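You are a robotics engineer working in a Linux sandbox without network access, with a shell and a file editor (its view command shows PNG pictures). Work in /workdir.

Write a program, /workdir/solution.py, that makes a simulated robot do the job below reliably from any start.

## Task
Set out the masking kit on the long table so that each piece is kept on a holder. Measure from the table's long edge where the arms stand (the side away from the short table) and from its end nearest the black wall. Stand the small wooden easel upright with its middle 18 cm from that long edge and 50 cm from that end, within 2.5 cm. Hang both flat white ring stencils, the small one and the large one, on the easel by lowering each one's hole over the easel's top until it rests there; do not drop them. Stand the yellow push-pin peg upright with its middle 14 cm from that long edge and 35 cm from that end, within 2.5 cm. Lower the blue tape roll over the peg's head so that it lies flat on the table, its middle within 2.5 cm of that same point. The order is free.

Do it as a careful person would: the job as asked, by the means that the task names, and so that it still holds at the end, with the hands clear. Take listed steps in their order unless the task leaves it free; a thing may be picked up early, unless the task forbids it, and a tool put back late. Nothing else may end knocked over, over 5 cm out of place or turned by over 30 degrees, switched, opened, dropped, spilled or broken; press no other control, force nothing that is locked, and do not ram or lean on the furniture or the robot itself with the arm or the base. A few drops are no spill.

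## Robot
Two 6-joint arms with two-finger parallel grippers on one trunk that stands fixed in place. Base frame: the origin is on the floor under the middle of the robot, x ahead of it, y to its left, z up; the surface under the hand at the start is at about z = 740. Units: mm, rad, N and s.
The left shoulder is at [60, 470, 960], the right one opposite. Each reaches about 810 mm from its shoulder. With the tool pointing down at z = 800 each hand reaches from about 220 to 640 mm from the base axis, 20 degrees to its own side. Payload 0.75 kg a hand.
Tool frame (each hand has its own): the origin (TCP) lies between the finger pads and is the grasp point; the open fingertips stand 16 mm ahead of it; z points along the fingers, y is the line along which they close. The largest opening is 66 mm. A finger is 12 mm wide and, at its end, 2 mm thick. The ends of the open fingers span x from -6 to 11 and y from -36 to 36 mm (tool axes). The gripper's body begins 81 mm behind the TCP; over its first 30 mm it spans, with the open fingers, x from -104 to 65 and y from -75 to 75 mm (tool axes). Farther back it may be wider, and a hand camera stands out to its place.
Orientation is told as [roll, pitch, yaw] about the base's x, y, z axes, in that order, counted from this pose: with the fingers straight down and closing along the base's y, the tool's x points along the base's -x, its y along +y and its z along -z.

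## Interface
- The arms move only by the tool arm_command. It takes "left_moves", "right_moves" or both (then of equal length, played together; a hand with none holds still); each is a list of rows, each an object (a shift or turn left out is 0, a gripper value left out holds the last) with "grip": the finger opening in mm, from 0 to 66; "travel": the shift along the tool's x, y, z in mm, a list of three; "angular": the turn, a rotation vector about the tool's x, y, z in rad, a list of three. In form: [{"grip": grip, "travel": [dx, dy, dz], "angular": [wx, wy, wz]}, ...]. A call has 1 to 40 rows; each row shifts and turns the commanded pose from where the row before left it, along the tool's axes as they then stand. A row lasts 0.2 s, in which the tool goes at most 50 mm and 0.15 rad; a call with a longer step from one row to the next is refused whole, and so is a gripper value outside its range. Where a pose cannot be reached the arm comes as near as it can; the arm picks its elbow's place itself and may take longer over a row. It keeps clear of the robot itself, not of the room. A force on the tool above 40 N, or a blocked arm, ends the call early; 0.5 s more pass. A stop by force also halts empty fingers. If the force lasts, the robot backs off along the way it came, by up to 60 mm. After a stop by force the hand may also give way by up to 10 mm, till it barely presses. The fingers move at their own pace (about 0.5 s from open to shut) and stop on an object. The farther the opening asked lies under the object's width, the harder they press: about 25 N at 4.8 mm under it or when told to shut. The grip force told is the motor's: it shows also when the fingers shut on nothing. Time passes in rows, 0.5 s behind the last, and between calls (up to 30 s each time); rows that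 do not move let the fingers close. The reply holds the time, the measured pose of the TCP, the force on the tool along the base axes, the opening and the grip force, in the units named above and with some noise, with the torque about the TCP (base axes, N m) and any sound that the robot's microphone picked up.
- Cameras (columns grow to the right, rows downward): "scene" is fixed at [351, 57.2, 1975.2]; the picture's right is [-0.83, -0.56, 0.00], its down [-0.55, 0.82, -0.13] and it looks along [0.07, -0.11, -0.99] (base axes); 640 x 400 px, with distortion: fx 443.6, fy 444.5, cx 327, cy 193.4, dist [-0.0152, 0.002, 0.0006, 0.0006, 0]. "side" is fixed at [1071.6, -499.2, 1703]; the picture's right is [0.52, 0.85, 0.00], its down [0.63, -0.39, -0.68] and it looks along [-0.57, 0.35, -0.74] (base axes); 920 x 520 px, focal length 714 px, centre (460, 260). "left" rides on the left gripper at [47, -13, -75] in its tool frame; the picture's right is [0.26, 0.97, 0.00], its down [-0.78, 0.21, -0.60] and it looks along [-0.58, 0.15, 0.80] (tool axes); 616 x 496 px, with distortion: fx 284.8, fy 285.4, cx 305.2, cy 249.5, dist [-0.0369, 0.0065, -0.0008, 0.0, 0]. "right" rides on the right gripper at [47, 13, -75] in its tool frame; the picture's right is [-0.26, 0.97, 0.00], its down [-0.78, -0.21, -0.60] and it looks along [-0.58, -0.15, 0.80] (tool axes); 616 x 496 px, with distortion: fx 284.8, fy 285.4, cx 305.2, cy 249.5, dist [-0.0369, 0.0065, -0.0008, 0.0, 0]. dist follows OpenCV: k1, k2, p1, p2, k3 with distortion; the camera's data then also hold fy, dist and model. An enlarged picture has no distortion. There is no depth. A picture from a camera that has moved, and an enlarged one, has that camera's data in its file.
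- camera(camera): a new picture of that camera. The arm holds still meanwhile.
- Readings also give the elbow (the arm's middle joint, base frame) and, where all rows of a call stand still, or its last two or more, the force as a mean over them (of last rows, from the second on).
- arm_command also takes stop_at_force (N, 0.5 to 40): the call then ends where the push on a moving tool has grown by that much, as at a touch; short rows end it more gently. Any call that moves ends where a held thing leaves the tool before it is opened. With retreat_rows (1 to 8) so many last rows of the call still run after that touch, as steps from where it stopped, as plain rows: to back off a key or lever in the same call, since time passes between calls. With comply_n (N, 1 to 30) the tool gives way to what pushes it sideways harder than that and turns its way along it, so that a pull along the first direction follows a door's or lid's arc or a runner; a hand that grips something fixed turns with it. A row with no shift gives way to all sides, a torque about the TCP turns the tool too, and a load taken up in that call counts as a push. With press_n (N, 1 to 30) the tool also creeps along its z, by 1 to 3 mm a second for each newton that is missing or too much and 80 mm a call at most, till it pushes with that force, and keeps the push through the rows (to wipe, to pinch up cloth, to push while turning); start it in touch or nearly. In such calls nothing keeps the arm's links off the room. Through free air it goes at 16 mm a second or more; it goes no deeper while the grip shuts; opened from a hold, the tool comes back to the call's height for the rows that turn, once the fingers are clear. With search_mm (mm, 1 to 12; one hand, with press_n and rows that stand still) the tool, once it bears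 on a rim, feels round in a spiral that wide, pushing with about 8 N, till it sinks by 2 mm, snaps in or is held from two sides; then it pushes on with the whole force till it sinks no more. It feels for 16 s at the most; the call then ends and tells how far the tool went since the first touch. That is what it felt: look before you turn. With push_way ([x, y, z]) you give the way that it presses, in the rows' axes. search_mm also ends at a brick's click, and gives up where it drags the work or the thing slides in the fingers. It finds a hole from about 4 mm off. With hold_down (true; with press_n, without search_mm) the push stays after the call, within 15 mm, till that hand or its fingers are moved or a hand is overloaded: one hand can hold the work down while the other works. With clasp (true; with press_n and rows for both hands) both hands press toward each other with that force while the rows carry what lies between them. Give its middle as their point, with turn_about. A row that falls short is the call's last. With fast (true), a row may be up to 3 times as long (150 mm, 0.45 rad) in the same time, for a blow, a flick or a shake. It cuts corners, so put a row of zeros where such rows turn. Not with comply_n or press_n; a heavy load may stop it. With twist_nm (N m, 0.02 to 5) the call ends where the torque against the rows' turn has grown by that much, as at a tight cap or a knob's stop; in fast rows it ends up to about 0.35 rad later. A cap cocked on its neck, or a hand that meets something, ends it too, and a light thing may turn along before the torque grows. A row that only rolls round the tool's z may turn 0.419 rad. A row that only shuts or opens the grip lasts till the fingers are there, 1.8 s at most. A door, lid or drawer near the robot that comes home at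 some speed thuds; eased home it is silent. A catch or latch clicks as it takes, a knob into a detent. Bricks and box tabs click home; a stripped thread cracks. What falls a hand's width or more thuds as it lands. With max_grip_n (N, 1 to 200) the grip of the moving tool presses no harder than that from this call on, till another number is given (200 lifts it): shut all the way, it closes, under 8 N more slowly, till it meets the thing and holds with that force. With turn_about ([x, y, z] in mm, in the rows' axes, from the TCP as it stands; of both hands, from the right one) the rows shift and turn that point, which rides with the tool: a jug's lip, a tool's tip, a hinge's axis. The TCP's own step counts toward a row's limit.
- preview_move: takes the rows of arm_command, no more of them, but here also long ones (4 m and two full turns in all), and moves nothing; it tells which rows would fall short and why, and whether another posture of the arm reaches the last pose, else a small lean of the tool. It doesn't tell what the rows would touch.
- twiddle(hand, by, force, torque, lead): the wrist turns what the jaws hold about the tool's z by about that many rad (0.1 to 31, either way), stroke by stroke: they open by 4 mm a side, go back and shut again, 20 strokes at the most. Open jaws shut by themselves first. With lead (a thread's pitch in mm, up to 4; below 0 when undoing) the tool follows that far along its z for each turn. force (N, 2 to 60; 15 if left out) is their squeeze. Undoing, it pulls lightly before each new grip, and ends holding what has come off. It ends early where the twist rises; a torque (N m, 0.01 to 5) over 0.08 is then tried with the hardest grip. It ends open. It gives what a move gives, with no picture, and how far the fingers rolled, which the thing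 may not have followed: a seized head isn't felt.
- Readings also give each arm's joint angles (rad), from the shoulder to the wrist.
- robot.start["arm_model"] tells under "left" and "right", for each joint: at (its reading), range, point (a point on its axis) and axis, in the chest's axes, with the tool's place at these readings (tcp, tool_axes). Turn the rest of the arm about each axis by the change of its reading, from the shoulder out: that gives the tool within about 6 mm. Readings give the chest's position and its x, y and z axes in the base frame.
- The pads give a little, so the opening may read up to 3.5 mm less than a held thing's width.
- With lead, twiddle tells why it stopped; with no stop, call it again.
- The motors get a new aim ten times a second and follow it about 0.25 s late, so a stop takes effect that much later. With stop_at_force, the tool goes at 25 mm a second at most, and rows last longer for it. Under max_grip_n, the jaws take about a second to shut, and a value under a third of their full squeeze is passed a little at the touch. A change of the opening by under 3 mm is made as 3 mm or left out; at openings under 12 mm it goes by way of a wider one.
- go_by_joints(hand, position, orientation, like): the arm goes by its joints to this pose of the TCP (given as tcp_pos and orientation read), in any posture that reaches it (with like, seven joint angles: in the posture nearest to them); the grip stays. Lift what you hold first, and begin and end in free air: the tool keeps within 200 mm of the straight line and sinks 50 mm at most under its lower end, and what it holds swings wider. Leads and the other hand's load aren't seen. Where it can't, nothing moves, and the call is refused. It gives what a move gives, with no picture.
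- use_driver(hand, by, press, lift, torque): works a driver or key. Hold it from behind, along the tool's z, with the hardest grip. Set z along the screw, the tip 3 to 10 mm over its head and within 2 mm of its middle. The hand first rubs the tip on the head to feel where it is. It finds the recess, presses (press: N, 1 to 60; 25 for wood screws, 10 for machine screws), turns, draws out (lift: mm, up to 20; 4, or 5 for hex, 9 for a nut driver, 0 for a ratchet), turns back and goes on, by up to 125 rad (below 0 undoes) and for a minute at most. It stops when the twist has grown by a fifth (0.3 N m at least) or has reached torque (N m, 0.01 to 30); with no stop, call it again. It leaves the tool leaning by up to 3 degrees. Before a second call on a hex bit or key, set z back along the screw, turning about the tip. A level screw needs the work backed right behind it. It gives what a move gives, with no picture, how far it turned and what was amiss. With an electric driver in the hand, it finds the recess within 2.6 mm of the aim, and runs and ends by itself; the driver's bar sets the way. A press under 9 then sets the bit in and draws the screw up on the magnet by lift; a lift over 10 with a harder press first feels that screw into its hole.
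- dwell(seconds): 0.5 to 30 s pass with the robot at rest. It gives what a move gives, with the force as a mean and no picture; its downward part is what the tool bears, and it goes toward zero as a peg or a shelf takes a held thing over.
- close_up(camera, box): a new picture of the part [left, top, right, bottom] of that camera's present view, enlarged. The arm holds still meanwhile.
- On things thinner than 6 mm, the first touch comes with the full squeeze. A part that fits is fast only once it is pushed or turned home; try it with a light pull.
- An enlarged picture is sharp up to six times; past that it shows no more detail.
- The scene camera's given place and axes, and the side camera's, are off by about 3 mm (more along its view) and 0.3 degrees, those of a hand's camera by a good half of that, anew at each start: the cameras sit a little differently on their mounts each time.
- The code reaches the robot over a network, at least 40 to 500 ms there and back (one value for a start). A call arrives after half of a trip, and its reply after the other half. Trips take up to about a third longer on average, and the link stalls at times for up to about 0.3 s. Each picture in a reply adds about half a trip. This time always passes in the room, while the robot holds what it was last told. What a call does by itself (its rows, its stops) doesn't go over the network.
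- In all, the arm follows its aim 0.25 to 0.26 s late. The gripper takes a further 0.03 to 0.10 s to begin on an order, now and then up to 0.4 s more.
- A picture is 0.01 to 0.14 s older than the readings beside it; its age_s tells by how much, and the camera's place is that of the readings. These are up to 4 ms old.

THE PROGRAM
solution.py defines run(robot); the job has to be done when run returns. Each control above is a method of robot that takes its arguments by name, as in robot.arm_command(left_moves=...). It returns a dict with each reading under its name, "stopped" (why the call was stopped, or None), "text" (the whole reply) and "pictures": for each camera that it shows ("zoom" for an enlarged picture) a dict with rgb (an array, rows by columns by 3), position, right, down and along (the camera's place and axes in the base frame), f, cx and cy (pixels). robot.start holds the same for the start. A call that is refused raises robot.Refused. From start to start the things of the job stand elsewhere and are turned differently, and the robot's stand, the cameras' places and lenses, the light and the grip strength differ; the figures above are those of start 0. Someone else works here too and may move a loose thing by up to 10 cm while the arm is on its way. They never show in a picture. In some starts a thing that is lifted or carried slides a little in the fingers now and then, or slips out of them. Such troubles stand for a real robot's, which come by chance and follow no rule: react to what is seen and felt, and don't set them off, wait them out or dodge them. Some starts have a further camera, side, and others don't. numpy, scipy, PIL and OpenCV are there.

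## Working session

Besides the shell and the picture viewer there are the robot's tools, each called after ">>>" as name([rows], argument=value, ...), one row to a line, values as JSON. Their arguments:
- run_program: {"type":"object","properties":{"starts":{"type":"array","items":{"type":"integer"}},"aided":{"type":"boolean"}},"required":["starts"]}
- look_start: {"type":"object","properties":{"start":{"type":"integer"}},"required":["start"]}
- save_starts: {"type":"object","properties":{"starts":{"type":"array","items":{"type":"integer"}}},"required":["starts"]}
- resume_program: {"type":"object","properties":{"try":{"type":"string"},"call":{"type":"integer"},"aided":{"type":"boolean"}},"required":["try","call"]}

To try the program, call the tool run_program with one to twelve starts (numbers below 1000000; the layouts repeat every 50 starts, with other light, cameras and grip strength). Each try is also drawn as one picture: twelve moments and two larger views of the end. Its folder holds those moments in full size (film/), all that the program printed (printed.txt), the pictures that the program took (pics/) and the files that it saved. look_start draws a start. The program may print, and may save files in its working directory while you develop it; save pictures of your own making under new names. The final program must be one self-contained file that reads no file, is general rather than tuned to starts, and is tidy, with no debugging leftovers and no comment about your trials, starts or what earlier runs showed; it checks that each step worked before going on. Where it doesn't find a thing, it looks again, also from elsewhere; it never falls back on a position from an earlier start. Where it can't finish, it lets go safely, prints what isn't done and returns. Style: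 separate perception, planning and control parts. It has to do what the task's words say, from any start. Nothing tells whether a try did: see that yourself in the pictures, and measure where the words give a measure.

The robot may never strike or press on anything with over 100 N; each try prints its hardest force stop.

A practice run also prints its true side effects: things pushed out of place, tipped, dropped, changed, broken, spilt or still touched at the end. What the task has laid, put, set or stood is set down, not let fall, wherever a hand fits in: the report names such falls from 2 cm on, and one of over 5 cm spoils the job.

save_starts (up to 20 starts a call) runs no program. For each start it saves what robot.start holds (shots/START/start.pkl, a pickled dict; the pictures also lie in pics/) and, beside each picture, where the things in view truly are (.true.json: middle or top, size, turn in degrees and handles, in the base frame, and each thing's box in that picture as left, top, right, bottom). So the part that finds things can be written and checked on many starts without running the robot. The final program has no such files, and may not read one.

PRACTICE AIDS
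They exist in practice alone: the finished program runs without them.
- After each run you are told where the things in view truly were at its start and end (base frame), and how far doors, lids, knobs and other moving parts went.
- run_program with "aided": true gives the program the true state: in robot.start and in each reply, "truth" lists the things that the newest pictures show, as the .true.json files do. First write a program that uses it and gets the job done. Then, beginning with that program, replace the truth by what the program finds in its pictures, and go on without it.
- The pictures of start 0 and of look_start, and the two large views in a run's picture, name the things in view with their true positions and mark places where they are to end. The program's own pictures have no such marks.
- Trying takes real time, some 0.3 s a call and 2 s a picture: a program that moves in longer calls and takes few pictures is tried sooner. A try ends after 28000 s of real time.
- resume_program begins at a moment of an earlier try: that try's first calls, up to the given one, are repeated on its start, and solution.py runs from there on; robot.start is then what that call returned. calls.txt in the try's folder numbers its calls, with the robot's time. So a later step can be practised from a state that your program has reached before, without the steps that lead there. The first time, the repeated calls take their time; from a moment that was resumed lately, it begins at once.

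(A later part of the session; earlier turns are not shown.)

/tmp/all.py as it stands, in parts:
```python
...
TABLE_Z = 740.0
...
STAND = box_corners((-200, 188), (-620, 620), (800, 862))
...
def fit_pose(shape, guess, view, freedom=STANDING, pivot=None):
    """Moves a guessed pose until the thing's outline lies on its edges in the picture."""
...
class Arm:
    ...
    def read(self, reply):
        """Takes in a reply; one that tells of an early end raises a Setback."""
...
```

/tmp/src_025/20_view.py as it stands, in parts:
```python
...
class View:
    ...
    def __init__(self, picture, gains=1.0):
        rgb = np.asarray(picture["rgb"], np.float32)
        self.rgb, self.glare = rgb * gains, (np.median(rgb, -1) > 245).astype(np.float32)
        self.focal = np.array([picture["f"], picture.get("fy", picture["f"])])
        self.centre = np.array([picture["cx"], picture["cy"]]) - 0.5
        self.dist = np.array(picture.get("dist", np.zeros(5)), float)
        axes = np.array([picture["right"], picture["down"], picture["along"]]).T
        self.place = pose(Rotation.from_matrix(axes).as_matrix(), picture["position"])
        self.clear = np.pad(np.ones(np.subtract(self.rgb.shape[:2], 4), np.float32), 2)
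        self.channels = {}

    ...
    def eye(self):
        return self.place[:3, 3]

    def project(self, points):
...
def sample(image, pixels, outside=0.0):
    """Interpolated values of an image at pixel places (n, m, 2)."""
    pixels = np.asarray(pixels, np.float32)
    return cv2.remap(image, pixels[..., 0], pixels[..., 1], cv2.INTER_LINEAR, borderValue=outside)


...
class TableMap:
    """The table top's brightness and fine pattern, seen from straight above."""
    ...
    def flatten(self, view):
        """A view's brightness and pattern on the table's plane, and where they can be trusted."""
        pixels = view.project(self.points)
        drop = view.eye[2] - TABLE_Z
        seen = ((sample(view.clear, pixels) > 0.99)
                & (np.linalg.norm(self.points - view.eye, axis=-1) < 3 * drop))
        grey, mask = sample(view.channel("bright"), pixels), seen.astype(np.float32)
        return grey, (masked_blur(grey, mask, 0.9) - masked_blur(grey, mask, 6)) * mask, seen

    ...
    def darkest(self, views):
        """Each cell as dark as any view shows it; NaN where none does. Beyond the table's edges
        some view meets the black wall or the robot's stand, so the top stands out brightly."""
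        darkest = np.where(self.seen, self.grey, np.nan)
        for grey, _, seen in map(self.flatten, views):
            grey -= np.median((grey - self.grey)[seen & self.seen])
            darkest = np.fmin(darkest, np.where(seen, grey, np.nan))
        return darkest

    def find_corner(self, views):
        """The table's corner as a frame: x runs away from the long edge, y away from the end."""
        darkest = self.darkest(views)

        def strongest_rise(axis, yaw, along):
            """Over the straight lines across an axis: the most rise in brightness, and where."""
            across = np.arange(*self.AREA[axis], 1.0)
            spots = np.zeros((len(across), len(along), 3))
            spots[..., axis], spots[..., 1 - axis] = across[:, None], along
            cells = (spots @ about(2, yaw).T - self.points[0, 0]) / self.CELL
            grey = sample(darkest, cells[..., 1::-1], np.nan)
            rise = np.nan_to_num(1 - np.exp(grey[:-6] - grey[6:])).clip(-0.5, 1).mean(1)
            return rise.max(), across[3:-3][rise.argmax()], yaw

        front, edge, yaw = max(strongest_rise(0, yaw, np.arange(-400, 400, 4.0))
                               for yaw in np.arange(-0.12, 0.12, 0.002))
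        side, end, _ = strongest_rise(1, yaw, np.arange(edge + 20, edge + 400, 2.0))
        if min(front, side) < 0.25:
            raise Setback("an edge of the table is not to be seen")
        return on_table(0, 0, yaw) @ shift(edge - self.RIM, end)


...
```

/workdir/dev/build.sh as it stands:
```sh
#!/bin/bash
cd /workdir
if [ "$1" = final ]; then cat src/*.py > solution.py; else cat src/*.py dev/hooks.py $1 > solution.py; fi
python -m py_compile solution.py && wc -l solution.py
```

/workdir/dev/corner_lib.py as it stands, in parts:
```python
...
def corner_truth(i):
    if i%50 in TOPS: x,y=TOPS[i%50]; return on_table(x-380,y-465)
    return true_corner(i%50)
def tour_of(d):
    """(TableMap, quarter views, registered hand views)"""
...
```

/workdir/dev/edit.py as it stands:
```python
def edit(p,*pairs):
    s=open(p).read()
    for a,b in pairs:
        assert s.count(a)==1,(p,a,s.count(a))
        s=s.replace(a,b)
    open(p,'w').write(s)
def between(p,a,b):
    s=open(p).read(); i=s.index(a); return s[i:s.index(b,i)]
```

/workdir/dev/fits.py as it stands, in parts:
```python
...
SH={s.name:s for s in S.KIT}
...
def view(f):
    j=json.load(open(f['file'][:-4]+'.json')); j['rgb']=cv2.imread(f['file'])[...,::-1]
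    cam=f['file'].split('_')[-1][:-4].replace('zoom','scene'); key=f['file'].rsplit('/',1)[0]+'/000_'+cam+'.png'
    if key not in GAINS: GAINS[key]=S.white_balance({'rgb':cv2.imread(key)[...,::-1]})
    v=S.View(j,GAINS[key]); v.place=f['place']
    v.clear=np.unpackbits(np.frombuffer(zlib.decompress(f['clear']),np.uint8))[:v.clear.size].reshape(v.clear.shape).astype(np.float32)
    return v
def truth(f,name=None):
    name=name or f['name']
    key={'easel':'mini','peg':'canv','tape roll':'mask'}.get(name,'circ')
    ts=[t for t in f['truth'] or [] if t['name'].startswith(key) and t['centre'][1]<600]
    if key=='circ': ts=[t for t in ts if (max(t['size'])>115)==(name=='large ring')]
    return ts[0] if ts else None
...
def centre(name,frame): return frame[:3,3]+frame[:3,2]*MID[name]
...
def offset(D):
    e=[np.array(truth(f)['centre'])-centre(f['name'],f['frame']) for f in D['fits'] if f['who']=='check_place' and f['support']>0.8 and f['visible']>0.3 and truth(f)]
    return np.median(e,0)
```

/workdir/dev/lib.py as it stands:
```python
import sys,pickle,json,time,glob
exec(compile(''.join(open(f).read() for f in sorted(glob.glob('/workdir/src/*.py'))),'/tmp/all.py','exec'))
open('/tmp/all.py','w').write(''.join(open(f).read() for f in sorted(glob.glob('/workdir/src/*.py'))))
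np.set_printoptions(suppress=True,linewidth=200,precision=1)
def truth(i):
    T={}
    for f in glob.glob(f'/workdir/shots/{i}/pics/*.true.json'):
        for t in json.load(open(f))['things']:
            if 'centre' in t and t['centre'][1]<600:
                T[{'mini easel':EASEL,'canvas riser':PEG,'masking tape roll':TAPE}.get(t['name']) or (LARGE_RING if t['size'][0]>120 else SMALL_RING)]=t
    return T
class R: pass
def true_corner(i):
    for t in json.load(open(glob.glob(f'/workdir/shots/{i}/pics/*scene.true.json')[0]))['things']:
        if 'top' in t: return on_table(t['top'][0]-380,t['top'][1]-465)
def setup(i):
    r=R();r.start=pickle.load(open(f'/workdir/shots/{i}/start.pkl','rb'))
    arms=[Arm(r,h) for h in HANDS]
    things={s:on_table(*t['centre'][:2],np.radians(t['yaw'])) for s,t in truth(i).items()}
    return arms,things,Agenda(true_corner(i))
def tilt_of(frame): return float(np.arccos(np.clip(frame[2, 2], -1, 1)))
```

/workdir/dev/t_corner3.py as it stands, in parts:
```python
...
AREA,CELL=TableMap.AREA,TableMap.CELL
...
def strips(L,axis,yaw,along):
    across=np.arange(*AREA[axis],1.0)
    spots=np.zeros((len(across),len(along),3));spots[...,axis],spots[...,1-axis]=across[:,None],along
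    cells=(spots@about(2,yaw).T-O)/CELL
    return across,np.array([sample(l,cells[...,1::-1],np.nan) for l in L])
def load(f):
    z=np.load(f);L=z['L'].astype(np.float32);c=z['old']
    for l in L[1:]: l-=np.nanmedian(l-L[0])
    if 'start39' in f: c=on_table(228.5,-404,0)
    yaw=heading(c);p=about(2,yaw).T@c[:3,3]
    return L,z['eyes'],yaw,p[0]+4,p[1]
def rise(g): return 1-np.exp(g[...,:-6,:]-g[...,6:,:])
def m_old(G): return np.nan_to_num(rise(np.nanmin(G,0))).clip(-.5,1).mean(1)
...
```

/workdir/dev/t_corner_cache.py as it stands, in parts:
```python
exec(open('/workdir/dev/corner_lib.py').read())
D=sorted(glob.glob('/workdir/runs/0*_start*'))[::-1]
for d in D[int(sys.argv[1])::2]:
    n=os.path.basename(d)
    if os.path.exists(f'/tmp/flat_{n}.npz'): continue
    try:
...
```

```bash
cd /workdir; cat > dev/t_corner4.py <<'EOF'
__name__='x';exec(open('/workdir/dev/t_corner3.py').read())
from scipy.ndimage import uniform_filter1d
def dis(G): return np.nan_to_num(1-np.exp(np.nanmin(G,0)-np.nanmax(G,0)))
def ahead(v,a,b):  # mean of v[i+a:i+b]
    c=np.r_[0,np.cumsum(np.pad(v,100,mode='edge'))];i=np.arange(len(v))+100
    return (c[i+b]-c[i+a])/(b-a)
def measures(G):
    old=m_old(G);d=dis(G);dm=d.mean(1);hard=(d>0.3).mean(1)
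    out={'old':old,'Drise':(d[:-6]-d[6:]).mean(1)}
    out['old-in']=old-ahead(dm,5,35)[3:-3]
    out['old-2hard']=old-2*ahead(hard,5,35)[3:-3]
    out['old-1hard']=old-1*ahead(hard,5,35)[3:-3]
    r=rise(G);seen=np.isfinite(r)
    out['pooled']=np.nansum(r.clip(-.5,1),(0,2))/np.maximum(seen.sum((0,2)),2*r.shape[2])
    out['pooledclip']=np.nansum(r.clip(0,.3)/.3,(0,2))/np.maximum(seen.sum((0,2)),2*r.shape[2])
    return out
res={}
for f in sorted(glob.glob('/tmp/flat_*.npz')):
    L,eyes,yaw,ex,ey=load(f)
    for axis,e,along in ((0,ex,np.arange(-400,400,4.)),(1,ey,np.arange(ex+20,ex+400,2.))):
        a,G=strips(L,axis,yaw,along);a=a[3:-3]
        for k,s in measures(G).items():
            res.setdefault((axis,k),[]).append([s[np.abs(a-e)<5].max(),s[a<e-14].max(),s[a>e+10].max()])
names=[f[10:-4] for f in sorted(glob.glob('/tmp/flat_*.npz'))]
for k,v in sorted(res.items()):
    v=np.array(v);m=v[:,0]-v[:,1:].max(1)
    print(k,'true min',np.sort(v[:,0])[:3],'outer max',np.sort(v[:,1])[-3:],'inner max',np.sort(v[:,2])[-3:],'margin',np.sort(m)[:3],names[m.argmin()])
EOF
python dev/t_corner4.py
```

```text
Traceback (most recent call last):
  File "/workdir/dev/t_corner4.py", line 1, in <module>
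    __name__='x';exec(open('/workdir/dev/t_corner3.py').read())
                 ~~~~^^^^^^^^^^^^^^^^^^^^^^^^^^^^^^^^^^^^^^^^^^
  File "<string>", line 1, in <module>
  File "<string>", line 2, in <module>
  File "/tmp/all.py", line 845, in <module>
    @dataclasses.dataclass
     ^^^^^^^^^^^^^^^^^^^^^
AttributeError: 'NoneType' object has no attribute '__dict__'. Did you mean: '__dir__'?
```

```bash
cd /workdir; sed -i "1s/.*/exec(open('\/workdir\/dev\/t_corner3.py').read().split('if __name__')[0])/" dev/t_corner4.py; python dev/t_corner4.py
```

```text
(0, 'Drise') true min [0.23 0.27 0.29] outer max [0.17 0.2  0.22] inner max [0.18 0.2  0.24] margin [0.05 0.12 0.13] 026_start39
(0, 'old') true min [0.31 0.42 0.42] outer max [0.41 0.46 0.48] inner max [0.11 0.11 0.11] margin [-0.1   0.08  0.09] 026_start39
(0, 'old-1hard') true min [0.28 0.34 0.35] outer max [0.17 0.17 0.22] inner max [0.09 0.09 0.1 ] margin [0.15 0.2  0.25] 007_start2
(0, 'old-2hard') true min [0.12 0.14 0.15] outer max [0.06 0.07 0.11] inner max [0.08 0.09 0.09] margin [0.08 0.09 0.09] 008_start7
(0, 'old-in') true min [0.2  0.28 0.29] outer max [0.19 0.2  0.24] inner max [0.03 0.03 0.04] margin [0.1  0.11 0.17] 007_start2
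(0, 'pooled') true min [0.21 0.24 0.25] outer max [0.27 0.27 0.3 ] inner max [0.1  0.11 0.11] margin [-0.06  0.07  0.08] 026_start39
(0, 'pooledclip') true min [0.5  0.55 0.56] outer max [0.43 0.45 0.45] inner max [0.35 0.36 0.36] margin [0.07 0.19 0.21] 026_start39
(1, 'Drise') true min [0.28 0.3  0.31] outer max [0.15 0.2  0.26] inner max [0.07 0.07 0.07] margin [0.19 0.21 0.21] 010_start9
(1, 'old') true min [0.33 0.37 0.38] outer max [0.25 0.27 0.32] inner max [0.14 0.14 0.16] margin [0.19 0.21 0.22] 025_start1123
(1, 'old-1hard') true min [0.14 0.17 0.22] outer max [0.2  0.21 0.32] inner max [0.11 0.11 0.12] margin [0.07 0.11 0.15] 025_start1123
(1, 'old-2hard') true min [-0.14 -0.04  0.02] outer max [0.14 0.21 0.32] inner max [0.11 0.11 0.12] margin [-0.2  -0.12 -0.05] 011_start26
(1, 'old-in') true min [0.15 0.21 0.23] outer max [0.18 0.21 0.28] inner max [0.03 0.03 0.03] margin [0.16 0.17 0.18] 025_start1123
(1, 'pooled') true min [0.22 0.22 0.23] outer max [0.15 0.15 0.16] inner max [0.13 0.14 0.14] margin [0.09 0.1  0.11] 012_start206
(1, 'pooledclip') true min [0.61 0.66 0.72] outer max [0.35 0.38 0.4 ] inner max [0.4  0.4  0.41] margin [0.26 0.27 0.34] 012_start206
```

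```bash
cd /workdir; cat > dev/t_corner5.py <<'EOF'
exec(open('/workdir/dev/t_corner3.py').read().split('if __name__')[0])
rows=[];names=[]
for f in sorted(glob.glob('/tmp/flat_*.npz')):
    L,eyes,yaw,ex,ey=load(f);dk=np.nanmin(L,0)[None]
    yaws=np.arange(-0.12,0.12,0.004)
    a=np.arange(*AREA[0],1.0)[3:-3]
    S=np.array([m_old(strips(dk,0,y,np.arange(-400,400,4.))[1]) for y in yaws])
    s=S.max(0);o=(a>200)&(a<ex-14)
    rows.append([s[np.abs(a-ex)<5].max(),s[o].max(),a[o][s[o].argmax()],s[a>ex+14].max(),a[a>ex+14][s[a>ex+14].argmax()]-ex,ex,a[a<200][s[a<200].argmax()]]);names.append(f[10:-4])
rows=np.array(rows)
for k in np.argsort(rows[:,0]/np.maximum(rows[:,1],rows[:,3]))[:12]: print(names[k],rows[k])
print(rows.min(0),rows.max(0))
EOF
python dev/t_corner5.py
```

```text
024_start1006 [  0.45   0.17 215.     0.15  14.   234.   140.  ]
012_start206 [  0.46   0.17 214.     0.11  15.   233.   139.  ]
026_start32 [  0.58   0.21 263.     0.1   15.   279.   134.  ]
010_start6 [  0.43   0.15 213.     0.14  15.   233.   162.  ]
011_start4 [  0.59   0.2  263.     0.1   15.   278.   126.  ]
017_start665 [  0.56   0.19 308.     0.13  17.   324.   129.  ]
026_start35 [  0.58   0.2  260.     0.12  15.   275.   130.  ]
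026_start31 [  0.49   0.16 223.     0.12  16.   238.   170.  ]
008_start4 [  0.6   0.2 263.    0.1  18.  278.  127. ]
024_start1058 [  0.47   0.16 209.     0.11  16.   224.   129.  ]
012_start69 [  0.56   0.19 310.     0.1   15.   325.   138.  ]
016_start64 [  0.58   0.19 257.     0.11  15.   273.   128.  ]
[  0.43   0.08 202.     0.1   14.   224.   123.  ] [  0.63   0.21 326.     0.15 391.5  341.   176.  ]
```

```bash
cd /workdir; python - <<'EOF'
exec(open('dev/edit.py').read())
edit('src/20_view.py',('''        """Each cell as dark as any view shows it; NaN where none does. Beyond the table's edges
        some view meets the black wall or the robot's stand, so the top stands out brightly."""
''','''        """Each cell as dark as any view shows it; NaN where none does. Beyond the table's edges
        some view meets the black wall or shaded floor, so the top stands out brightly."""
'''),('''        darkest = self.darkest(views)

''','''        darkest = self.darkest(views)
        # Against a bright floor, the outline of the robot's stand would pass for the long edge.
        darkest[self.points[..., 0] < STAND[:, 0].max() + 12] = np.nan

'''))
import json,glob,numpy as np
E=np.array([json.load(open(f))['position'] for f in glob.glob('shots/*/pics/*scene.json')+glob.glob('runs/*/pics/000_scene.json')])
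print(len(E),E.min(0),E.max(0),np.sort(E[:,0])[:8])
EOF
cat > dev/t_corner6.py <<'EOF'
exec(open('/workdir/dev/corner_lib.py').read())
tm=TableMap.__new__(TableMap)
x,y=np.meshgrid(*(np.arange(*span,tm.CELL) for span in tm.AREA),indexing="ij");tm.points=np.stack([x,y,np.full_like(x,TABLE_Z)],-1)
E=[]
for f in sorted(glob.glob('/tmp/flat_*.npz')):
    z=np.load(f);L=z['L'].astype(np.float32)
    for l in L[1:]: l-=np.nanmedian(l-L[0])
    tm.darkest=lambda v:np.fmin.reduce(L)
    c=tm.find_corner([]);e=c[:2,3]-corner_truth(int(f[:-4].split('start')[1]))[:2,3];E.append(e)
    if np.abs(c-z['old']).max()>0.5: print(f,c[:2,3],z['old'][:2,3],'err',e)
print(np.mean(E,0),np.std(E,0),np.abs(E).max(0))
EOF
python dev/t_corner6.py &
cd dev; python t_refit.py peg 02[45] 2>&1 | tail -30; wait
```

```text
255 [ -47.7 -511.6 1907.8] [1104.5  597.4 2348. ] [-47.7  71.4  71.4 179.9 205.4 205.4 205.4 212.6]
tart1106 46 confirm [4.65, 4.27, 0.2, 0.31, 1.0, 0.89]
tart1106 47 confirm [9.1, 8.96, 0.21, 0.28, 1.0, 0.86]
tart1106 78 confirm [22.59, 22.73, 0.11, 0.11, 0.85, 0.83]
tart1106 79 confirm [2.02, 3.87, 0.39, 0.38, 0.67, 0.76]
tart1106 80 confirm [3.06, 3.83, 0.29, 0.39, 0.73, 0.67]
tart1106 81 confirm [5.82, 4.92, 0.25, 0.31, 0.98, 0.82]
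tart1106 85 confirm [22.61, 23.2, 0.09, 0.16, 0.85, 0.83]
tart1106 86 confirm [2.4, 3.92, 0.41, 0.38, 0.67, 0.76]
tart1106 87 confirm [2.89, 3.85, 0.29, 0.39, 0.73, 0.67]
tart1106 88 confirm [5.87, 4.94, 0.25, 0.33, 0.98, 0.79]
tart1106 123 confirm [2.71, 3.1, 0.35, 0.4, 0.77, 0.71]
tart1106 124 confirm [4.38, 3.94, 0.28, 0.38, 0.7, 0.71]
tart1106 125 confirm [3.6, 3.67, 0.33, 0.31, 0.83, 0.79]
tart1106 130 confirm [2.57, 3.15, 0.42, 0.41, 0.76, 0.7]
tart1106 131 confirm [4.41, 3.95, 0.3, 0.38, 0.7, 0.71]
tart1106 132 confirm [3.37, 3.71, 0.32, 0.31, 0.85, 0.77]
tart1059 82 confirm [214.72, 212.53, 0.34, 0.47, 0.85, 0.48]
tart1059 84 confirm [4.87, 5.02, 0.17, 0.18, 1.0, 0.91]
tart1059 85 confirm [4.79, 5.18, 0.15, 0.17, 0.98, 0.91]
tart1059 86 confirm [5.17, 6.12, 0.14, 0.2, 1.0, 0.92]
tart1059 115 confirm [4.94, 5.26, 0.2, 0.21, 1.0, 0.92]
tart1059 116 confirm [4.23, 5.21, 0.12, 0.18, 0.97, 0.91]
tart1059 117 confirm [6.07, 6.11, 0.15, 0.21, 1.0, 0.92]
tart1059 146 confirm [4.73, 5.42, 0.15, 0.21, 1.0, 0.92]
tart1059 147 confirm [4.84, 4.65, 0.24, 0.23, 1.0, 0.91]
tart1059 148 confirm [4.73, 5.22, 0.17, 0.18, 1.0, 0.91]
confirm 165 [4.28 4.04 0.66 0.74 0.78 0.72] [0.15 0.12 0.   0.   0.   0.  ] [214.72 212.53   1.     1.     1.     0.97]
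watch 176 [2.39 1.88 0.83 0.92 0.74 0.71] [0.36 0.39 0.   0.   0.   0.  ] [5.68 6.12 1.   1.   0.85 0.85]
check_place 73 [2.23 2.17 0.97 0.98 0.74 0.71] [0.22 0.19 0.   0.   0.17 0.17] [58.28 58.28  1.    1.    0.91  0.91]
slide 4 [5.56 5.91 0.75 1.   0.25 0.15] [3.97 4.04 0.73 1.   0.15 0.14] [6.95 7.08 0.8  1.   0.35 0.15]
/tmp/flat_013_start59.npz [ 222.  -503.6] [ 221. -503.] err [-3.   6.4]
/tmp/flat_026_start39.npz [ 228.  -403.3] [ 154.6 -403.9] err [3.  6.7]
[ 1.1 -0.4] [5.4 5.3] [14.  13.5]
```

```bash
cd /workdir; python - <<'EOF'
exec(open('dev/edit.py').read())
edit('src/20_view.py',('''        # Against a bright floor, the outline of the robot's stand would pass for the long edge.
        darkest[self.points[..., 0] < STAND[:, 0].max() + 12] = np.nan
''',''),('''        """A view's brightness and pattern on the table's plane, and where they can be trusted."""
        pixels = view.project(self.points)
        drop = view.eye[2] - TABLE_Z
        seen = ((sample(view.clear, pixels) > 0.99)
''','''        """A view's brightness and pattern on the table's plane, and where they can be trusted.
        The robot's stand is cut off generously, as its outline would pass for the table's edge."""
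        pixels = view.project(self.points)
        drop, ways = view.eye[2] - TABLE_Z, STAND - view.eye
        stand_front = np.maximum(STAND[:, 0], view.eye[0] - drop * ways[:, 0] / ways[:, 2]).max()
        seen = ((sample(view.clear, pixels) > 0.99) & (self.points[..., 0] > stand_front + 15)
'''))
import json,glob,numpy as np
for f in glob.glob('shots/*/pics/*scene.json')+glob.glob('runs/*/pics/000_scene.json'):
    p=json.load(open(f))['position']
    if p[0]<230: print(f,p)
EOF
cat > dev/t_corner7.py <<'EOF'
exec(open('/workdir/dev/corner_lib.py').read())
D=sorted(glob.glob('/workdir/runs/0*_start*'))[::-1]
for d in D[int(sys.argv[1])::2]:
    n=os.path.basename(d)
    if os.path.exists(f'/tmp/places_{n}.pkl'): os.remove(f'/tmp/places_{n}.pkl')
    try:
        tm,Q,V=tour_of(d);c=tm.find_corner(V);old=np.load(f'/tmp/flat_{n}.npz')['old']
        print(n,len(V),'err',c[:2,3]-corner_truth(int(n.split('start')[1]))[:2,3],'change %.1f'%np.abs(c-old).max(),'eye',Q[0].eye.round(),flush=True)
    except Exception as e: print(n,'ERR',repr(e),flush=True)
EOF
OMP_NUM_THREADS=1 python dev/t_corner7.py 0 > /tmp/cc0.txt 2>&1 & OMP_NUM_THREADS=1 python dev/t_corner7.py 1 > /tmp/cc1.txt 2>&1; wait; cat /tmp/cc0.txt /tmp/cc1.txt | grep -v 'change [01]\.' ; cat /tmp/cc0.txt /tmp/cc1.txt | awk '{print $2}' | sort | uniq -c
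```

```text
shots/8/pics/000_scene.json [205.4, 273.5, 1956.5]
shots/2/pics/000_scene.json [219.0, 451.8, 2302.5]
shots/1008/pics/000_scene.json [179.9, 188.5, 1963.4]
shots/1052/pics/000_scene.json [71.4, -1.4, 1950.8]
shots/1152/pics/000_scene.json [-47.7, 64.0, 2281.6]
runs/008_start8/pics/000_scene.json [205.4, 273.5, 1956.5]
runs/017_start302/pics/000_scene.json [212.6, 360.8, 1954.2]
runs/025_start1052/pics/000_scene.json [71.4, -1.4, 1950.8]
runs/010_start2/pics/000_scene.json [219.0, 451.8, 2302.5]
runs/007_start2/pics/000_scene.json [219.0, 451.8, 2302.5]
runs/010_start8/pics/000_scene.json [205.4, 273.5, 1956.5]
026_start39 10 err [3.  5.7] change 73.4 eye [ 947.   91. 1935.]
    104 10
      1 14
```

```bash
cd /workdir; cat > dev/t_corner8.py <<'EOF'
exec(open('/workdir/dev/t_corner3.py').read().split('if __name__')[0])
def prof(g,b):
    r=np.nan_to_num(1-np.exp(g[:-2*b]-g[2*b:])).clip(-.5,1).mean(1);return np.pad(r,b)
def pooled(G,b):
    r=1-np.exp(G[:,:-2*b]-G[:,2*b:]);return np.pad(np.nansum(r.clip(0,.3)/.3,(0,2))/np.maximum(np.isfinite(r).sum((0,2)),2*r.shape[2]),b)
res={};names=[]
for f in sorted(glob.glob('/tmp/flat_*.npz')):
    L,eyes,yaw,ex,ey=load(f);names.append(f[10:-4]);L[:,:56]=np.nan
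    for axis,e,along in ((0,ex,np.arange(-400,400,4.)),(1,ey,np.arange(ex+20,ex+400,2.))):
        a,G=strips(L,axis,yaw,along);g=np.nanmin(G,0)
        M={'3':prof(g,3),'6':prof(g,6),'3+8':(prof(g,3)+prof(g,8))/2,'3*pool':prof(g,3)*pooled(G,3)}
        for k,s in M.items():
            t=s[np.abs(a-e)<8].max()
            res.setdefault((axis,k),[]).append([t,s[a<e-20].max(initial=0)/t,s[a>e+20].max()/t,a[s.argmax()]-e])
for k,v in sorted(res.items()):
    v=np.array(v);print(k,'true min',np.sort(v[:,0])[:3],'outer/true',np.sort(v[:,1])[-4:],'inner/true',np.sort(v[:,2])[-4:],'shift',v[:,3].mean().round(1),v[:,3].std().round(1))
EOF
python dev/t_corner8.py
```

```text
(0, '3') true min [0.31 0.42 0.42] outer/true [0.14 0.14 0.15 0.15] inner/true [0.23 0.24 0.24 0.32] shift 0.0 0.4
(0, '3*pool') true min [0.15 0.23 0.23] outer/true [0.02 0.03 0.03 0.03] inner/true [0.13 0.13 0.16 0.21] shift 0.6 0.6
(0, '3+8') true min [0.32 0.38 0.38] outer/true [0.2  0.21 0.21 0.23] inner/true [0.29 0.29 0.3  0.35] shift 0.2 0.5
(0, '6') true min [0.32 0.41 0.42] outer/true [0.21 0.21 0.21 0.24] inner/true [0.29 0.3  0.3  0.37] shift 2.8 0.6
(1, '3') true min [0.33 0.37 0.38] outer/true [0.46 0.47 0.49 0.54] inner/true [0.3  0.32 0.38 0.44] shift -0.0 0.5
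(1, '3*pool') true min [0.19 0.21 0.23] outer/true [0.17 0.19 0.19 0.2 ] inner/true [0.17 0.19 0.19 0.25] shift 1.2 1.3
(1, '3+8') true min [0.4  0.44 0.45] outer/true [0.42 0.42 0.43 0.53] inner/true [0.3  0.37 0.38 0.41] shift -0.2 0.9
(1, '6') true min [0.45 0.46 0.49] outer/true [0.4  0.42 0.43 0.53] inner/true [0.32 0.4  0.4  0.41] shift -0.4 2.3
```

```bash
cd /workdir/dev; cat > t_ab.py <<'EOF'
from fits import *
import fits
np.set_printoptions(suppress=True,precision=2,linewidth=220)
O=types.ModuleType('O'); sys.modules['O']=O
exec(compile(''.join(open(f).read() for f in sorted(glob.glob('/tmp/src_025/*.py'))),'old','exec'),O.__dict__)
OH={s.name:s for s in O.KIT}
name=sys.argv[1];rows={}
for d in sorted(glob.glob('/workdir/runs/017*')+glob.glob('/workdir/runs/024*')+glob.glob('/workdir/runs/01[45]*')):
    D=load(d);o=offset(D);n={}
    for f in D['fits']:
        if f['name']!=name or f['support']<0.5: continue
        n[f['who']]=n.get(f['who'],0)+1
        if n[f['who']]>6: continue
        t=truth(f)
        if not t: continue
        v=view(f);r=[]
        for M,H in ((O,OH),(S,SH)):
            a=() if f['pivot'] is None else ((M.GRIPPED if f['who']=='check_hold' else M.SLIDING),f['pivot'])
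            s=M.fit_pose(H[name],f['guess'],v,*a)
            r+=[np.linalg.norm((np.array(t['centre'])-o-centre(name,s.frame))[:2]),s.support,s.visible]
        rows.setdefault(f['who'],[]).append(r)
        if r[3]>r[0]+1.5 or r[4]<r[1]-0.15: print(d[-12:],f['n'],f['who'],np.array(r))
for k,v in rows.items(): print(name,k,len(v),'mean',np.mean(v,0),'p5',np.percentile(v,5,0),'max',np.max(v,0))
EOF
OMP_NUM_THREADS=1 python t_ab.py easel > /tmp/ab1.txt 2>&1 & OMP_NUM_THREADS=1 python t_ab.py peg > /tmp/ab2.txt 2>&1; wait; cat /tmp/ab1.txt /tmp/ab2.txt
```

```text
Traceback (most recent call last):
  File "/workdir/dev/t_ab.py", line 16, in <module>
    v=view(f);r=[]
  File "/workdir/dev/fits.py", line 19, in view
    v.clear=np.unpackbits(np.frombuffer(zlib.decompress(f['clear']),np.uint8))[:v.clear.size].reshape(v.clear.shape).astype(np.float32)
            ~~~~~~~~~~~~~~~~~~~~~~~~~~~~~~~~~~~~~~~~~~~~~~~~~~~~~~~~~~~~~~~~~~~~~~~~~~~~~~~~~~~~~~~~~^^^^^^^^^^^^^^^
ValueError: cannot reshape array of size 256000 into shape (496,616)
/014_start55 56 check_place [3.1  1.   0.85 3.11 0.84 0.85]
/014_start62 82 check_hold [6.66 0.95 0.29 6.74 0.79 0.29]
Traceback (most recent call last):
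  File "/workdir/dev/t_ab.py", line 16, in <module>
    v=view(f);r=[]
  File "/workdir/dev/fits.py", line 19, in view
    v.clear=np.unpackbits(np.frombuffer(zlib.decompress(f['clear']),np.uint8))[:v.clear.size].reshape(v.clear.shape).astype(np.float32)
            ~~~~~~~~~~~~~~~~~~~~~~~~~~~~~~~~~~~~~~~~~~~~~~~~~~~~~~~~~~~~~~~~~~~~~~~~~~~~~~~~~~~~~~~~~^^^^^^^^^^^^^^^
ValueError: cannot reshape array of size 254080 into shape (496,616)
```

```bash
cd /workdir/dev; python - <<'EOF'
s=open('t_ab.py').read()
s=s.replace("        v=view(f);r=[]\n","        if np.linalg.norm(np.array(json.load(open(f['file'][:-4]+'.json'))['position'])-f['place'][:3,3])>70: continue\n        try: v=view(f)\n        except ValueError: continue\n        r=[]\n").replace("01[45]*","01[46]*")
open('t_ab.py','w').write(s)
EOF
OMP_NUM_THREADS=1 python t_ab.py easel > /tmp/ab1.txt 2>&1 & OMP_NUM_THREADS=1 python t_ab.py peg > /tmp/ab2.txt 2>&1; wait; cat /tmp/ab1.txt /tmp/ab2.txt
```

```text
017_start404 43 watch [1.6  0.98 0.41 3.17 0.97 0.28]
easel confirm 180 mean [1.66 0.96 0.63 1.66 0.96 0.59] p5 [0.41 0.88 0.3  0.39 0.89 0.26] max [44.32  1.    0.8  44.77  1.    0.79]
easel check_place 177 mean [1.95 0.96 0.48 1.95 0.96 0.48] p5 [0.29 0.87 0.08 0.29 0.87 0.08] max [14.35  1.    0.78 14.35  1.    0.78]
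easel watch 180 mean [1.54 0.93 0.7  1.54 0.94 0.66] p5 [0.27 0.82 0.49 0.39 0.86 0.44] max [4.45 1.   0.78 3.6  1.   0.78]
easel check_hold 122 mean [1.57 0.97 0.34 1.57 0.97 0.33] p5 [0.39 0.87 0.22 0.39 0.87 0.22] max [6.64 1.   0.5  6.64 1.   0.43]
easel slide 8 mean [4.52 0.65 0.35 4.52 0.65 0.35] p5 [2.88 0.54 0.28 2.88 0.54 0.28] max [6.76 0.8  0.41 6.76 0.8  0.41]
/014_start55 56 check_place [3.1  1.   0.85 3.11 0.84 0.85]
/014_start62 82 check_hold [6.66 0.95 0.29 6.74 0.79 0.29]
/016_start66 174 check_place [3.78 1.   0.27 6.33 0.95 0.29]
/016_start73 164 check_place [0.59 1.   0.23 3.86 1.   0.27]
peg confirm 180 mean [1.43 1.   0.85 1.43 1.   0.81] p5 [0.3  1.   0.85 0.27 1.   0.48] max [4.45 1.   1.   4.46 1.   0.97]
peg watch 180 mean [2.21 0.97 0.82 2.3  0.96 0.77] p5 [0.64 0.82 0.53 0.68 0.8  0.48] max [5.98 1.   0.85 6.21 1.   0.85]
peg check_place 155 mean [1.49 0.98 0.76 1.5  0.99 0.71] p5 [0.36 0.88 0.27 0.33 0.96 0.27] max [6.96 1.   0.97 7.14 1.   0.98]
peg check_hold 128 mean [1.91 0.96 0.41 1.76 0.99 0.4 ] p5 [0.28 0.8  0.2  0.27 0.86 0.17] max [6.66 1.   0.67 6.74 1.   0.65]
peg slide 18 mean [2.15 0.88 0.41 2.11 0.95 0.38] p5 [0.78 0.74 0.26 0.77 0.82 0.26] max [6.44 1.   0.56 5.59 1.   0.53]
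```

```bash
cd /workdir; dev/build.sh; cat dev/stats.py; rm -rf /tmp/src_027; cp -r src /tmp/src_027
```

```text
1699 solution.py
import sys,glob,re,numpy as np
def parse(l):
    out={}
    for m in re.finditer(r'(mini e|circle|canvas|maskin)\[(-?\d+), (-?\d+), (-?\d+)\] y(\S+) t(\S+)',l):
        out.setdefault(m[1],[]).append(np.array([float(x) if x!='None' else 0 for x in m.groups()[1:]]))
    return out
key={'easel':'mini e','peg':'canvas','tape':'maskin','large':'circle','small':'circle'}
for d in sorted(sum((glob.glob(f'/workdir/runs/{a}*') for a in sys.argv[1:]),[])):
    L=open(d+'/log.txt').read().split('\n'); cur={}; hist=[]; out=[]
    for l in L:
        if ' truth ' in l: cur={**cur,**parse(l)}
        hist.append(cur)
    start=0
    for i,l in enumerate(L):
        if ' PLAN ' in l: start=i
        if ' PUT ' in l:
            name=l.split('PUT ')[1].split()[0]
            j=max(k for k in range(i) if 'set_grip' in L[k])
            k=max(k for k in range(j) if ' truth ' not in L[k])
            a,b=hist[k].get(key[name]),hist[i].get(key[name])
            if not a or not b: continue
            goal=np.array([float(x) for x in re.search(r'\[([^\]]*)\] yaw',l)[1].split()])+[0,0,740]
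            A=min(a,key=lambda t:np.linalg.norm(t[:3]-goal)); B=min(b,key=lambda t:np.linalg.norm(t[:3]-goal))
            s=f"{name[:2]} fall{A[2]-B[2]:3.0f} t{A[4]:2.0f}"
            if name in('large','small'):
                e0,e1=hist[start].get('mini e'),hist[i].get('mini e')
                tm=max(h['mini e'][0][4] for h in hist[start:i] if 'mini e' in h)
                s+=f"/{l.split('tilt ')[1][:-2]:>2} push{np.linalg.norm((e0[0]-e1[0])[:2]):3.0f} et{tm:.0f}"
            else: s+=f" mv{np.linalg.norm((A-B)[:2]):2.0f}"
            out.append(s)
    print(d.split('/')[-1].ljust(13),' | '.join(out))
```

>>> run_program(starts=[39,38,89,139,88,80,81,82,83,84,85,87], aided=true)

```text
start 39: the program ran to its end; ended at 257 s after 226 calls; force stops 0; side effects: none; picture: runs/027_start39/film.png
truly, at the start (base frame, mm): mini easel middle [606.0, 35.0, 810.0], turned -115.0 degrees; long table far end top [605.0, 55.0, 740.0], turned -90.0 degrees; circle stencil middle [260.0, 161.0, 742.0], turned 180.0 degrees; circle stencil middle [265.0, 310.0, 742.0], turned 180.0 degrees; canvas riser middle [559.0, -267.0, 755.0], turned -58.0 degrees; masking tape roll middle [378.0, -247.0, 752.0], turned -147.0 degrees; paint cup middle [560.0, 900.0, 783.0], turned -25.0 degrees; canvas riser middle [620.0, 822.0, 755.0], turned -180.0 degrees
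truly, at the end (base frame, mm): mini easel middle [416.0, 87.0, 810.0], turned -167.0 degrees; long table far end top [605.0, 55.0, 740.0], turned -90.0 degrees; circle stencil middle [414.0, 95.0, 819.0], turned -135.0 degrees; circle stencil middle [417.0, 88.0, 775.0], turned 79.0 degrees; canvas riser middle [369.0, -57.0, 755.0], turned 0.0 degrees; masking tape roll middle [367.0, -61.0, 752.0], turned -159.0 degrees
Done.

start 38: the program ran to its end; ended at 257 s after 217 calls; force stops 0; side effects: none; picture: runs/027_start38/film.png
truly, at the start (base frame, mm): mini easel middle [540.0, 67.0, 810.0], turned -113.0 degrees; long table far end top [605.0, -45.0, 740.0], turned -90.0 degrees; circle stencil middle [260.0, 61.0, 742.0], turned 180.0 degrees; circle stencil middle [265.0, 210.0, 742.0], turned 180.0 degrees; canvas riser middle [516.0, -100.0, 755.0], turned -6.0 degrees; masking tape roll middle [356.0, -362.0, 752.0], turned -158.0 degrees
truly, at the end (base frame, mm): mini easel middle [406.0, -21.0, 810.0], turned -138.0 degrees; long table far end top [605.0, -45.0, 740.0], turned -90.0 degrees; circle stencil middle [402.0, -16.0, 818.0], turned -99.0 degrees; circle stencil middle [406.0, -19.0, 776.0], turned -149.0 degrees; canvas riser middle [365.0, -164.0, 755.0], turned -21.0 degrees; masking tape roll middle [368.0, -161.0, 752.0], turned -112.0 degrees; paint cup middle [560.0, 800.0, 783.0], turned -25.0 degrees
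Done.

start 89: the program ran to its end; ended at 279 s after 238 calls; force stops 0; side effects: none; picture: runs/027_start89/film.png
truly, at the start (base frame, mm): mini easel middle [606.0, 34.0, 810.0], turned -116.0 degrees; long table far end top [605.0, 55.0, 740.0], turned -90.0 degrees; circle stencil middle [260.0, 161.0, 742.0], turned 180.0 degrees; circle stencil middle [265.0, 310.0, 742.0], turned 180.0 degrees; canvas riser middle [559.0, -267.0, 755.0], turned -58.0 degrees; masking tape roll middle [378.0, -247.0, 752.0], turned -147.0 degrees
truly, at the end (base frame, mm): mini easel middle [406.0, 87.0, 810.0], turned -166.0 degrees; long table far end top [605.0, 55.0, 740.0], turned -90.0 degrees; circle stencil middle [405.0, 95.0, 818.0], turned -156.0 degrees; circle stencil middle [406.0, 89.0, 775.0], turned 76.0 degrees; canvas riser middle [365.0, -60.0, 755.0], turned -20.0 degrees; masking tape roll middle [368.0, -65.0, 752.0], turned -149.0 degrees
Setback: the peg is no longer where it was.
Done.

start 139: the program ran to its end; ended at 263 s after 220 calls; force stops 0; side effects: none; picture: runs/027_start139/film.png
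truly, at the start (base frame, mm): mini easel middle [606.0, 34.0, 810.0], turned -116.0 degrees; long table far end top [605.0, 55.0, 740.0], turned -90.0 degrees; circle stencil middle [260.0, 161.0, 742.0], turned 180.0 degrees; circle stencil middle [265.0, 310.0, 742.0], turned 180.0 degrees; canvas riser middle [559.0, -267.0, 755.0], turned -58.0 degrees; masking tape roll middle [378.0, -247.0, 752.0], turned -147.0 degrees
truly, at the end (base frame, mm): mini easel middle [410.0, 82.0, 810.0], turned -167.0 degrees; long table far end top [605.0, 55.0, 740.0], turned -90.0 degrees; circle stencil middle [408.0, 88.0, 818.0], turned -128.0 degrees; circle stencil middle [410.0, 83.0, 775.0], turned 78.0 degrees; canvas riser middle [366.0, -57.0, 755.0], turned 0.0 degrees; masking tape roll middle [369.0, -60.0, 752.0], turned -149.0 degrees
Done.

start 88: the program ran to its end; ended at 341 s after 216 calls; force stops 0; side effects: none; picture: runs/027_start88/film.png
truly, at the start (base frame, mm): mini easel middle [540.0, 67.0, 810.0], turned -113.0 degrees; long table far end top [605.0, -45.0, 740.0], turned -90.0 degrees; circle stencil middle [260.0, 61.0, 742.0], turned 180.0 degrees; circle stencil middle [265.0, 210.0, 742.0], turned 180.0 degrees; canvas riser middle [516.0, -100.0, 755.0], turned -6.0 degrees; masking tape roll middle [356.0, -362.0, 752.0], turned -158.0 degrees
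truly, at the end (base frame, mm): mini easel middle [405.0, -25.0, 810.0], turned -137.0 degrees; long table far end top [605.0, -45.0, 740.0], turned -90.0 degrees; circle stencil middle [400.0, -20.0, 819.0], turned -100.0 degrees; circle stencil middle [404.0, -24.0, 775.0], turned -153.0 degrees; canvas riser middle [367.0, -163.0, 755.0], turned -21.0 degrees; masking tape roll middle [367.0, -158.0, 752.0], turned -119.0 degrees; paint cup middle [560.0, 800.0, 783.0], turned -25.0 degrees
Done.

start 80: the program ran to its end; ended at 325 s after 221 calls; force stops 0; side effects: none; picture: runs/027_start80/film.png
truly, at the start (base frame, mm): mini easel middle [592.0, 78.0, 810.0], turned 94.0 degrees; long table far end top [655.0, 5.0, 740.0], turned -90.0 degrees; circle stencil middle [310.0, 111.0, 742.0], turned 180.0 degrees; circle stencil middle [315.0, 260.0, 742.0], turned 180.0 degrees; canvas riser middle [575.0, -173.0, 755.0], turned 19.0 degrees; masking tape roll middle [417.0, -318.0, 752.0], turned 133.0 degrees
truly, at the end (base frame, mm): mini easel middle [456.0, 38.0, 810.0], turned 88.0 degrees; long table far end top [655.0, 5.0, 740.0], turned -90.0 degrees; circle stencil middle [461.0, 39.0, 818.0], turned -147.0 degrees; circle stencil middle [457.0, 38.0, 775.0], turned -134.0 degrees; canvas riser middle [416.0, -114.0, 755.0], turned 19.0 degrees; masking tape roll middle [414.0, -109.0, 752.0], turned 175.0 degrees
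Done.

start 81: the program ran to its end; ended at 298 s after 221 calls; force stops 0; side effects: none; picture: runs/027_start81/film.png
truly, at the start (base frame, mm): mini easel middle [617.0, 92.0, 810.0], turned -90.0 degrees; long table far end top [605.0, 55.0, 740.0], turned -90.0 degrees; circle stencil middle [260.0, 161.0, 742.0], turned 180.0 degrees; circle stencil middle [265.0, 310.0, 742.0], turned 180.0 degrees; canvas riser middle [519.0, -214.0, 755.0], turned -150.0 degrees; masking tape roll middle [378.0, -275.0, 752.0], turned -144.0 degrees; paint cup middle [560.0, 900.0, 783.0], turned -25.0 degrees; canvas riser middle [620.0, 822.0, 755.0], turned -180.0 degrees
truly, at the end (base frame, mm): mini easel middle [406.0, 97.0, 810.0], turned -136.0 degrees; long table far end top [605.0, 55.0, 740.0], turned -90.0 degrees; circle stencil middle [401.0, 103.0, 819.0], turned -100.0 degrees; circle stencil middle [404.0, 98.0, 775.0], turned -161.0 degrees; canvas riser middle [365.0, -57.0, 755.0], turned -89.0 degrees; masking tape roll middle [369.0, -60.0, 752.0], turned -155.0 degrees; paint cup middle [560.0, 900.0, 783.0], turned -25.0 degrees
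Done.

start 82: the program ran to its end; ended at 326 s after 243 calls; force stops 0; side effects: none; picture: runs/027_start82/film.png
truly, at the start (base frame, mm): mini easel middle [652.0, 106.0, 810.0], turned -129.0 degrees; long table far end top [655.0, 5.0, 740.0], turned -90.0 degrees; circle stencil middle [310.0, 111.0, 742.0], turned 180.0 degrees; circle stencil middle [315.0, 260.0, 742.0], turned 180.0 degrees; canvas riser middle [468.0, -201.0, 755.0], turned 2.0 degrees; masking tape roll middle [371.0, -400.0, 752.0], turned -82.0 degrees
truly, at the end (base frame, mm): mini easel middle [461.0, 29.0, 810.0], turned -135.0 degrees; long table far end top [655.0, 5.0, 740.0], turned -90.0 degrees; circle stencil middle [455.0, 35.0, 818.0], turned -117.0 degrees; circle stencil middle [459.0, 30.0, 775.0], turned -149.0 degrees; canvas riser middle [417.0, -112.0, 755.0], turned 17.0 degrees; masking tape roll middle [413.0, -110.0, 752.0], turned -34.0 degrees
Setback: the tape roll is no longer where it was.
Done.

start 83: the program ran to its end; ended at 330 s after 217 calls; force stops 0; side effects: none; picture: runs/027_start83/film.png
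truly, at the start (base frame, mm): mini easel middle [582.0, 173.0, 810.0], turned -99.0 degrees; long table far end top [605.0, -45.0, 740.0], turned -90.0 degrees; circle stencil middle [260.0, 61.0, 742.0], turned 180.0 degrees; circle stencil middle [265.0, 210.0, 742.0], turned 180.0 degrees; canvas riser middle [468.0, -288.0, 755.0], turned 83.0 degrees; masking tape roll middle [358.0, -351.0, 752.0], turned -73.0 degrees; paint cup middle [560.0, 800.0, 783.0], turned -25.0 degrees; paint cup middle [560.0, 900.0, 783.0], turned 75.0 degrees; canvas riser middle [620.0, 722.0, 755.0], turned -180.0 degrees; canvas riser middle [680.0, 724.0, 755.0], turned -180.0 degrees
truly, at the end (base frame, mm): mini easel middle [402.0, -13.0, 810.0], turned -137.0 degrees; long table far end top [605.0, -45.0, 740.0], turned -90.0 degrees; circle stencil middle [396.0, -8.0, 819.0], turned -101.0 degrees; circle stencil middle [401.0, -12.0, 775.0], turned -144.0 degrees; canvas riser middle [367.0, -163.0, 755.0], turned 82.0 degrees; masking tape roll middle [364.0, -158.0, 752.0], turned -27.0 degrees; paint cup middle [560.0, 800.0, 783.0], turned -25.0 degrees
Done.

start 84: the program ran to its end; ended at 253 s after 224 calls; force stops 0; side effects: none; picture: runs/027_start84/film.png
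truly, at the start (base frame, mm): mini easel middle [545.0, -55.0, 810.0], turned -140.0 degrees; long table far end top [655.0, 5.0, 740.0], turned -90.0 degrees; circle stencil middle [310.0, 111.0, 742.0], turned 180.0 degrees; circle stencil middle [315.0, 260.0, 742.0], turned 180.0 degrees; canvas riser middle [487.0, -315.0, 755.0], turned -179.0 degrees; masking tape roll middle [344.0, -278.0, 752.0], turned -17.0 degrees
truly, at the end (base frame, mm): mini easel middle [456.0, 41.0, 810.0], turned -119.0 degrees; long table far end top [655.0, 5.0, 740.0], turned -90.0 degrees; circle stencil middle [449.0, 45.0, 819.0], turned 95.0 degrees; circle stencil middle [456.0, 43.0, 775.0], turned -158.0 degrees; canvas riser middle [417.0, -109.0, 755.0], turned -150.0 degrees; masking tape roll middle [414.0, -112.0, 752.0], turned 30.0 degrees
Done.

start 85: the program ran to its end; ended at 249 s after 221 calls; force stops 0; side effects: none; picture: runs/027_start85/film.png
truly, at the start (base frame, mm): mini easel middle [599.0, 261.0, 810.0], turned -166.0 degrees; long table far end top [655.0, 55.0, 740.0], turned -90.0 degrees; circle stencil middle [310.0, 161.0, 742.0], turned 180.0 degrees; circle stencil middle [315.0, 310.0, 742.0], turned 180.0 degrees; canvas riser middle [594.0, -115.0, 755.0], turned 172.0 degrees; masking tape roll middle [340.0, -246.0, 752.0], turned -145.0 degrees
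truly, at the end (base frame, mm): mini easel middle [455.0, 89.0, 810.0], turned 164.0 degrees; long table far end top [655.0, 55.0, 740.0], turned -90.0 degrees; circle stencil middle [457.0, 97.0, 819.0], turned -126.0 degrees; circle stencil middle [456.0, 91.0, 775.0], turned 111.0 degrees; canvas riser middle [420.0, -52.0, 755.0], turned 173.0 degrees; masking tape roll middle [419.0, -55.0, 752.0], turned -176.0 degrees
Done.

start 87: the program ran to its end; ended at 296 s after 231 calls; force stops 0; side effects: none; picture: runs/027_start87/film.png
truly, at the start (base frame, mm): mini easel middle [486.0, 195.0, 810.0], turned -129.0 degrees; long table far end top [605.0, 5.0, 740.0], turned -90.0 degrees; circle stencil middle [260.0, 111.0, 742.0], turned 180.0 degrees; circle stencil middle [265.0, 260.0, 742.0], turned 180.0 degrees; canvas riser middle [518.0, -168.0, 755.0], turned -69.0 degrees; masking tape roll middle [302.0, -311.0, 752.0], turned 2.0 degrees
truly, at the end (base frame, mm): mini easel middle [409.0, 34.0, 810.0], turned -151.0 degrees; long table far end top [605.0, 5.0, 740.0], turned -90.0 degrees; circle stencil middle [405.0, 40.0, 819.0], turned -115.0 degrees; circle stencil middle [408.0, 35.0, 775.0], turned 90.0 degrees; canvas riser middle [367.0, -110.0, 755.0], turned -54.0 degrees; masking tape roll middle [367.0, -115.0, 752.0], turned -15.0 degrees; paint cup middle [560.0, 850.0, 783.0], turned -25.0 degrees
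Done.
```

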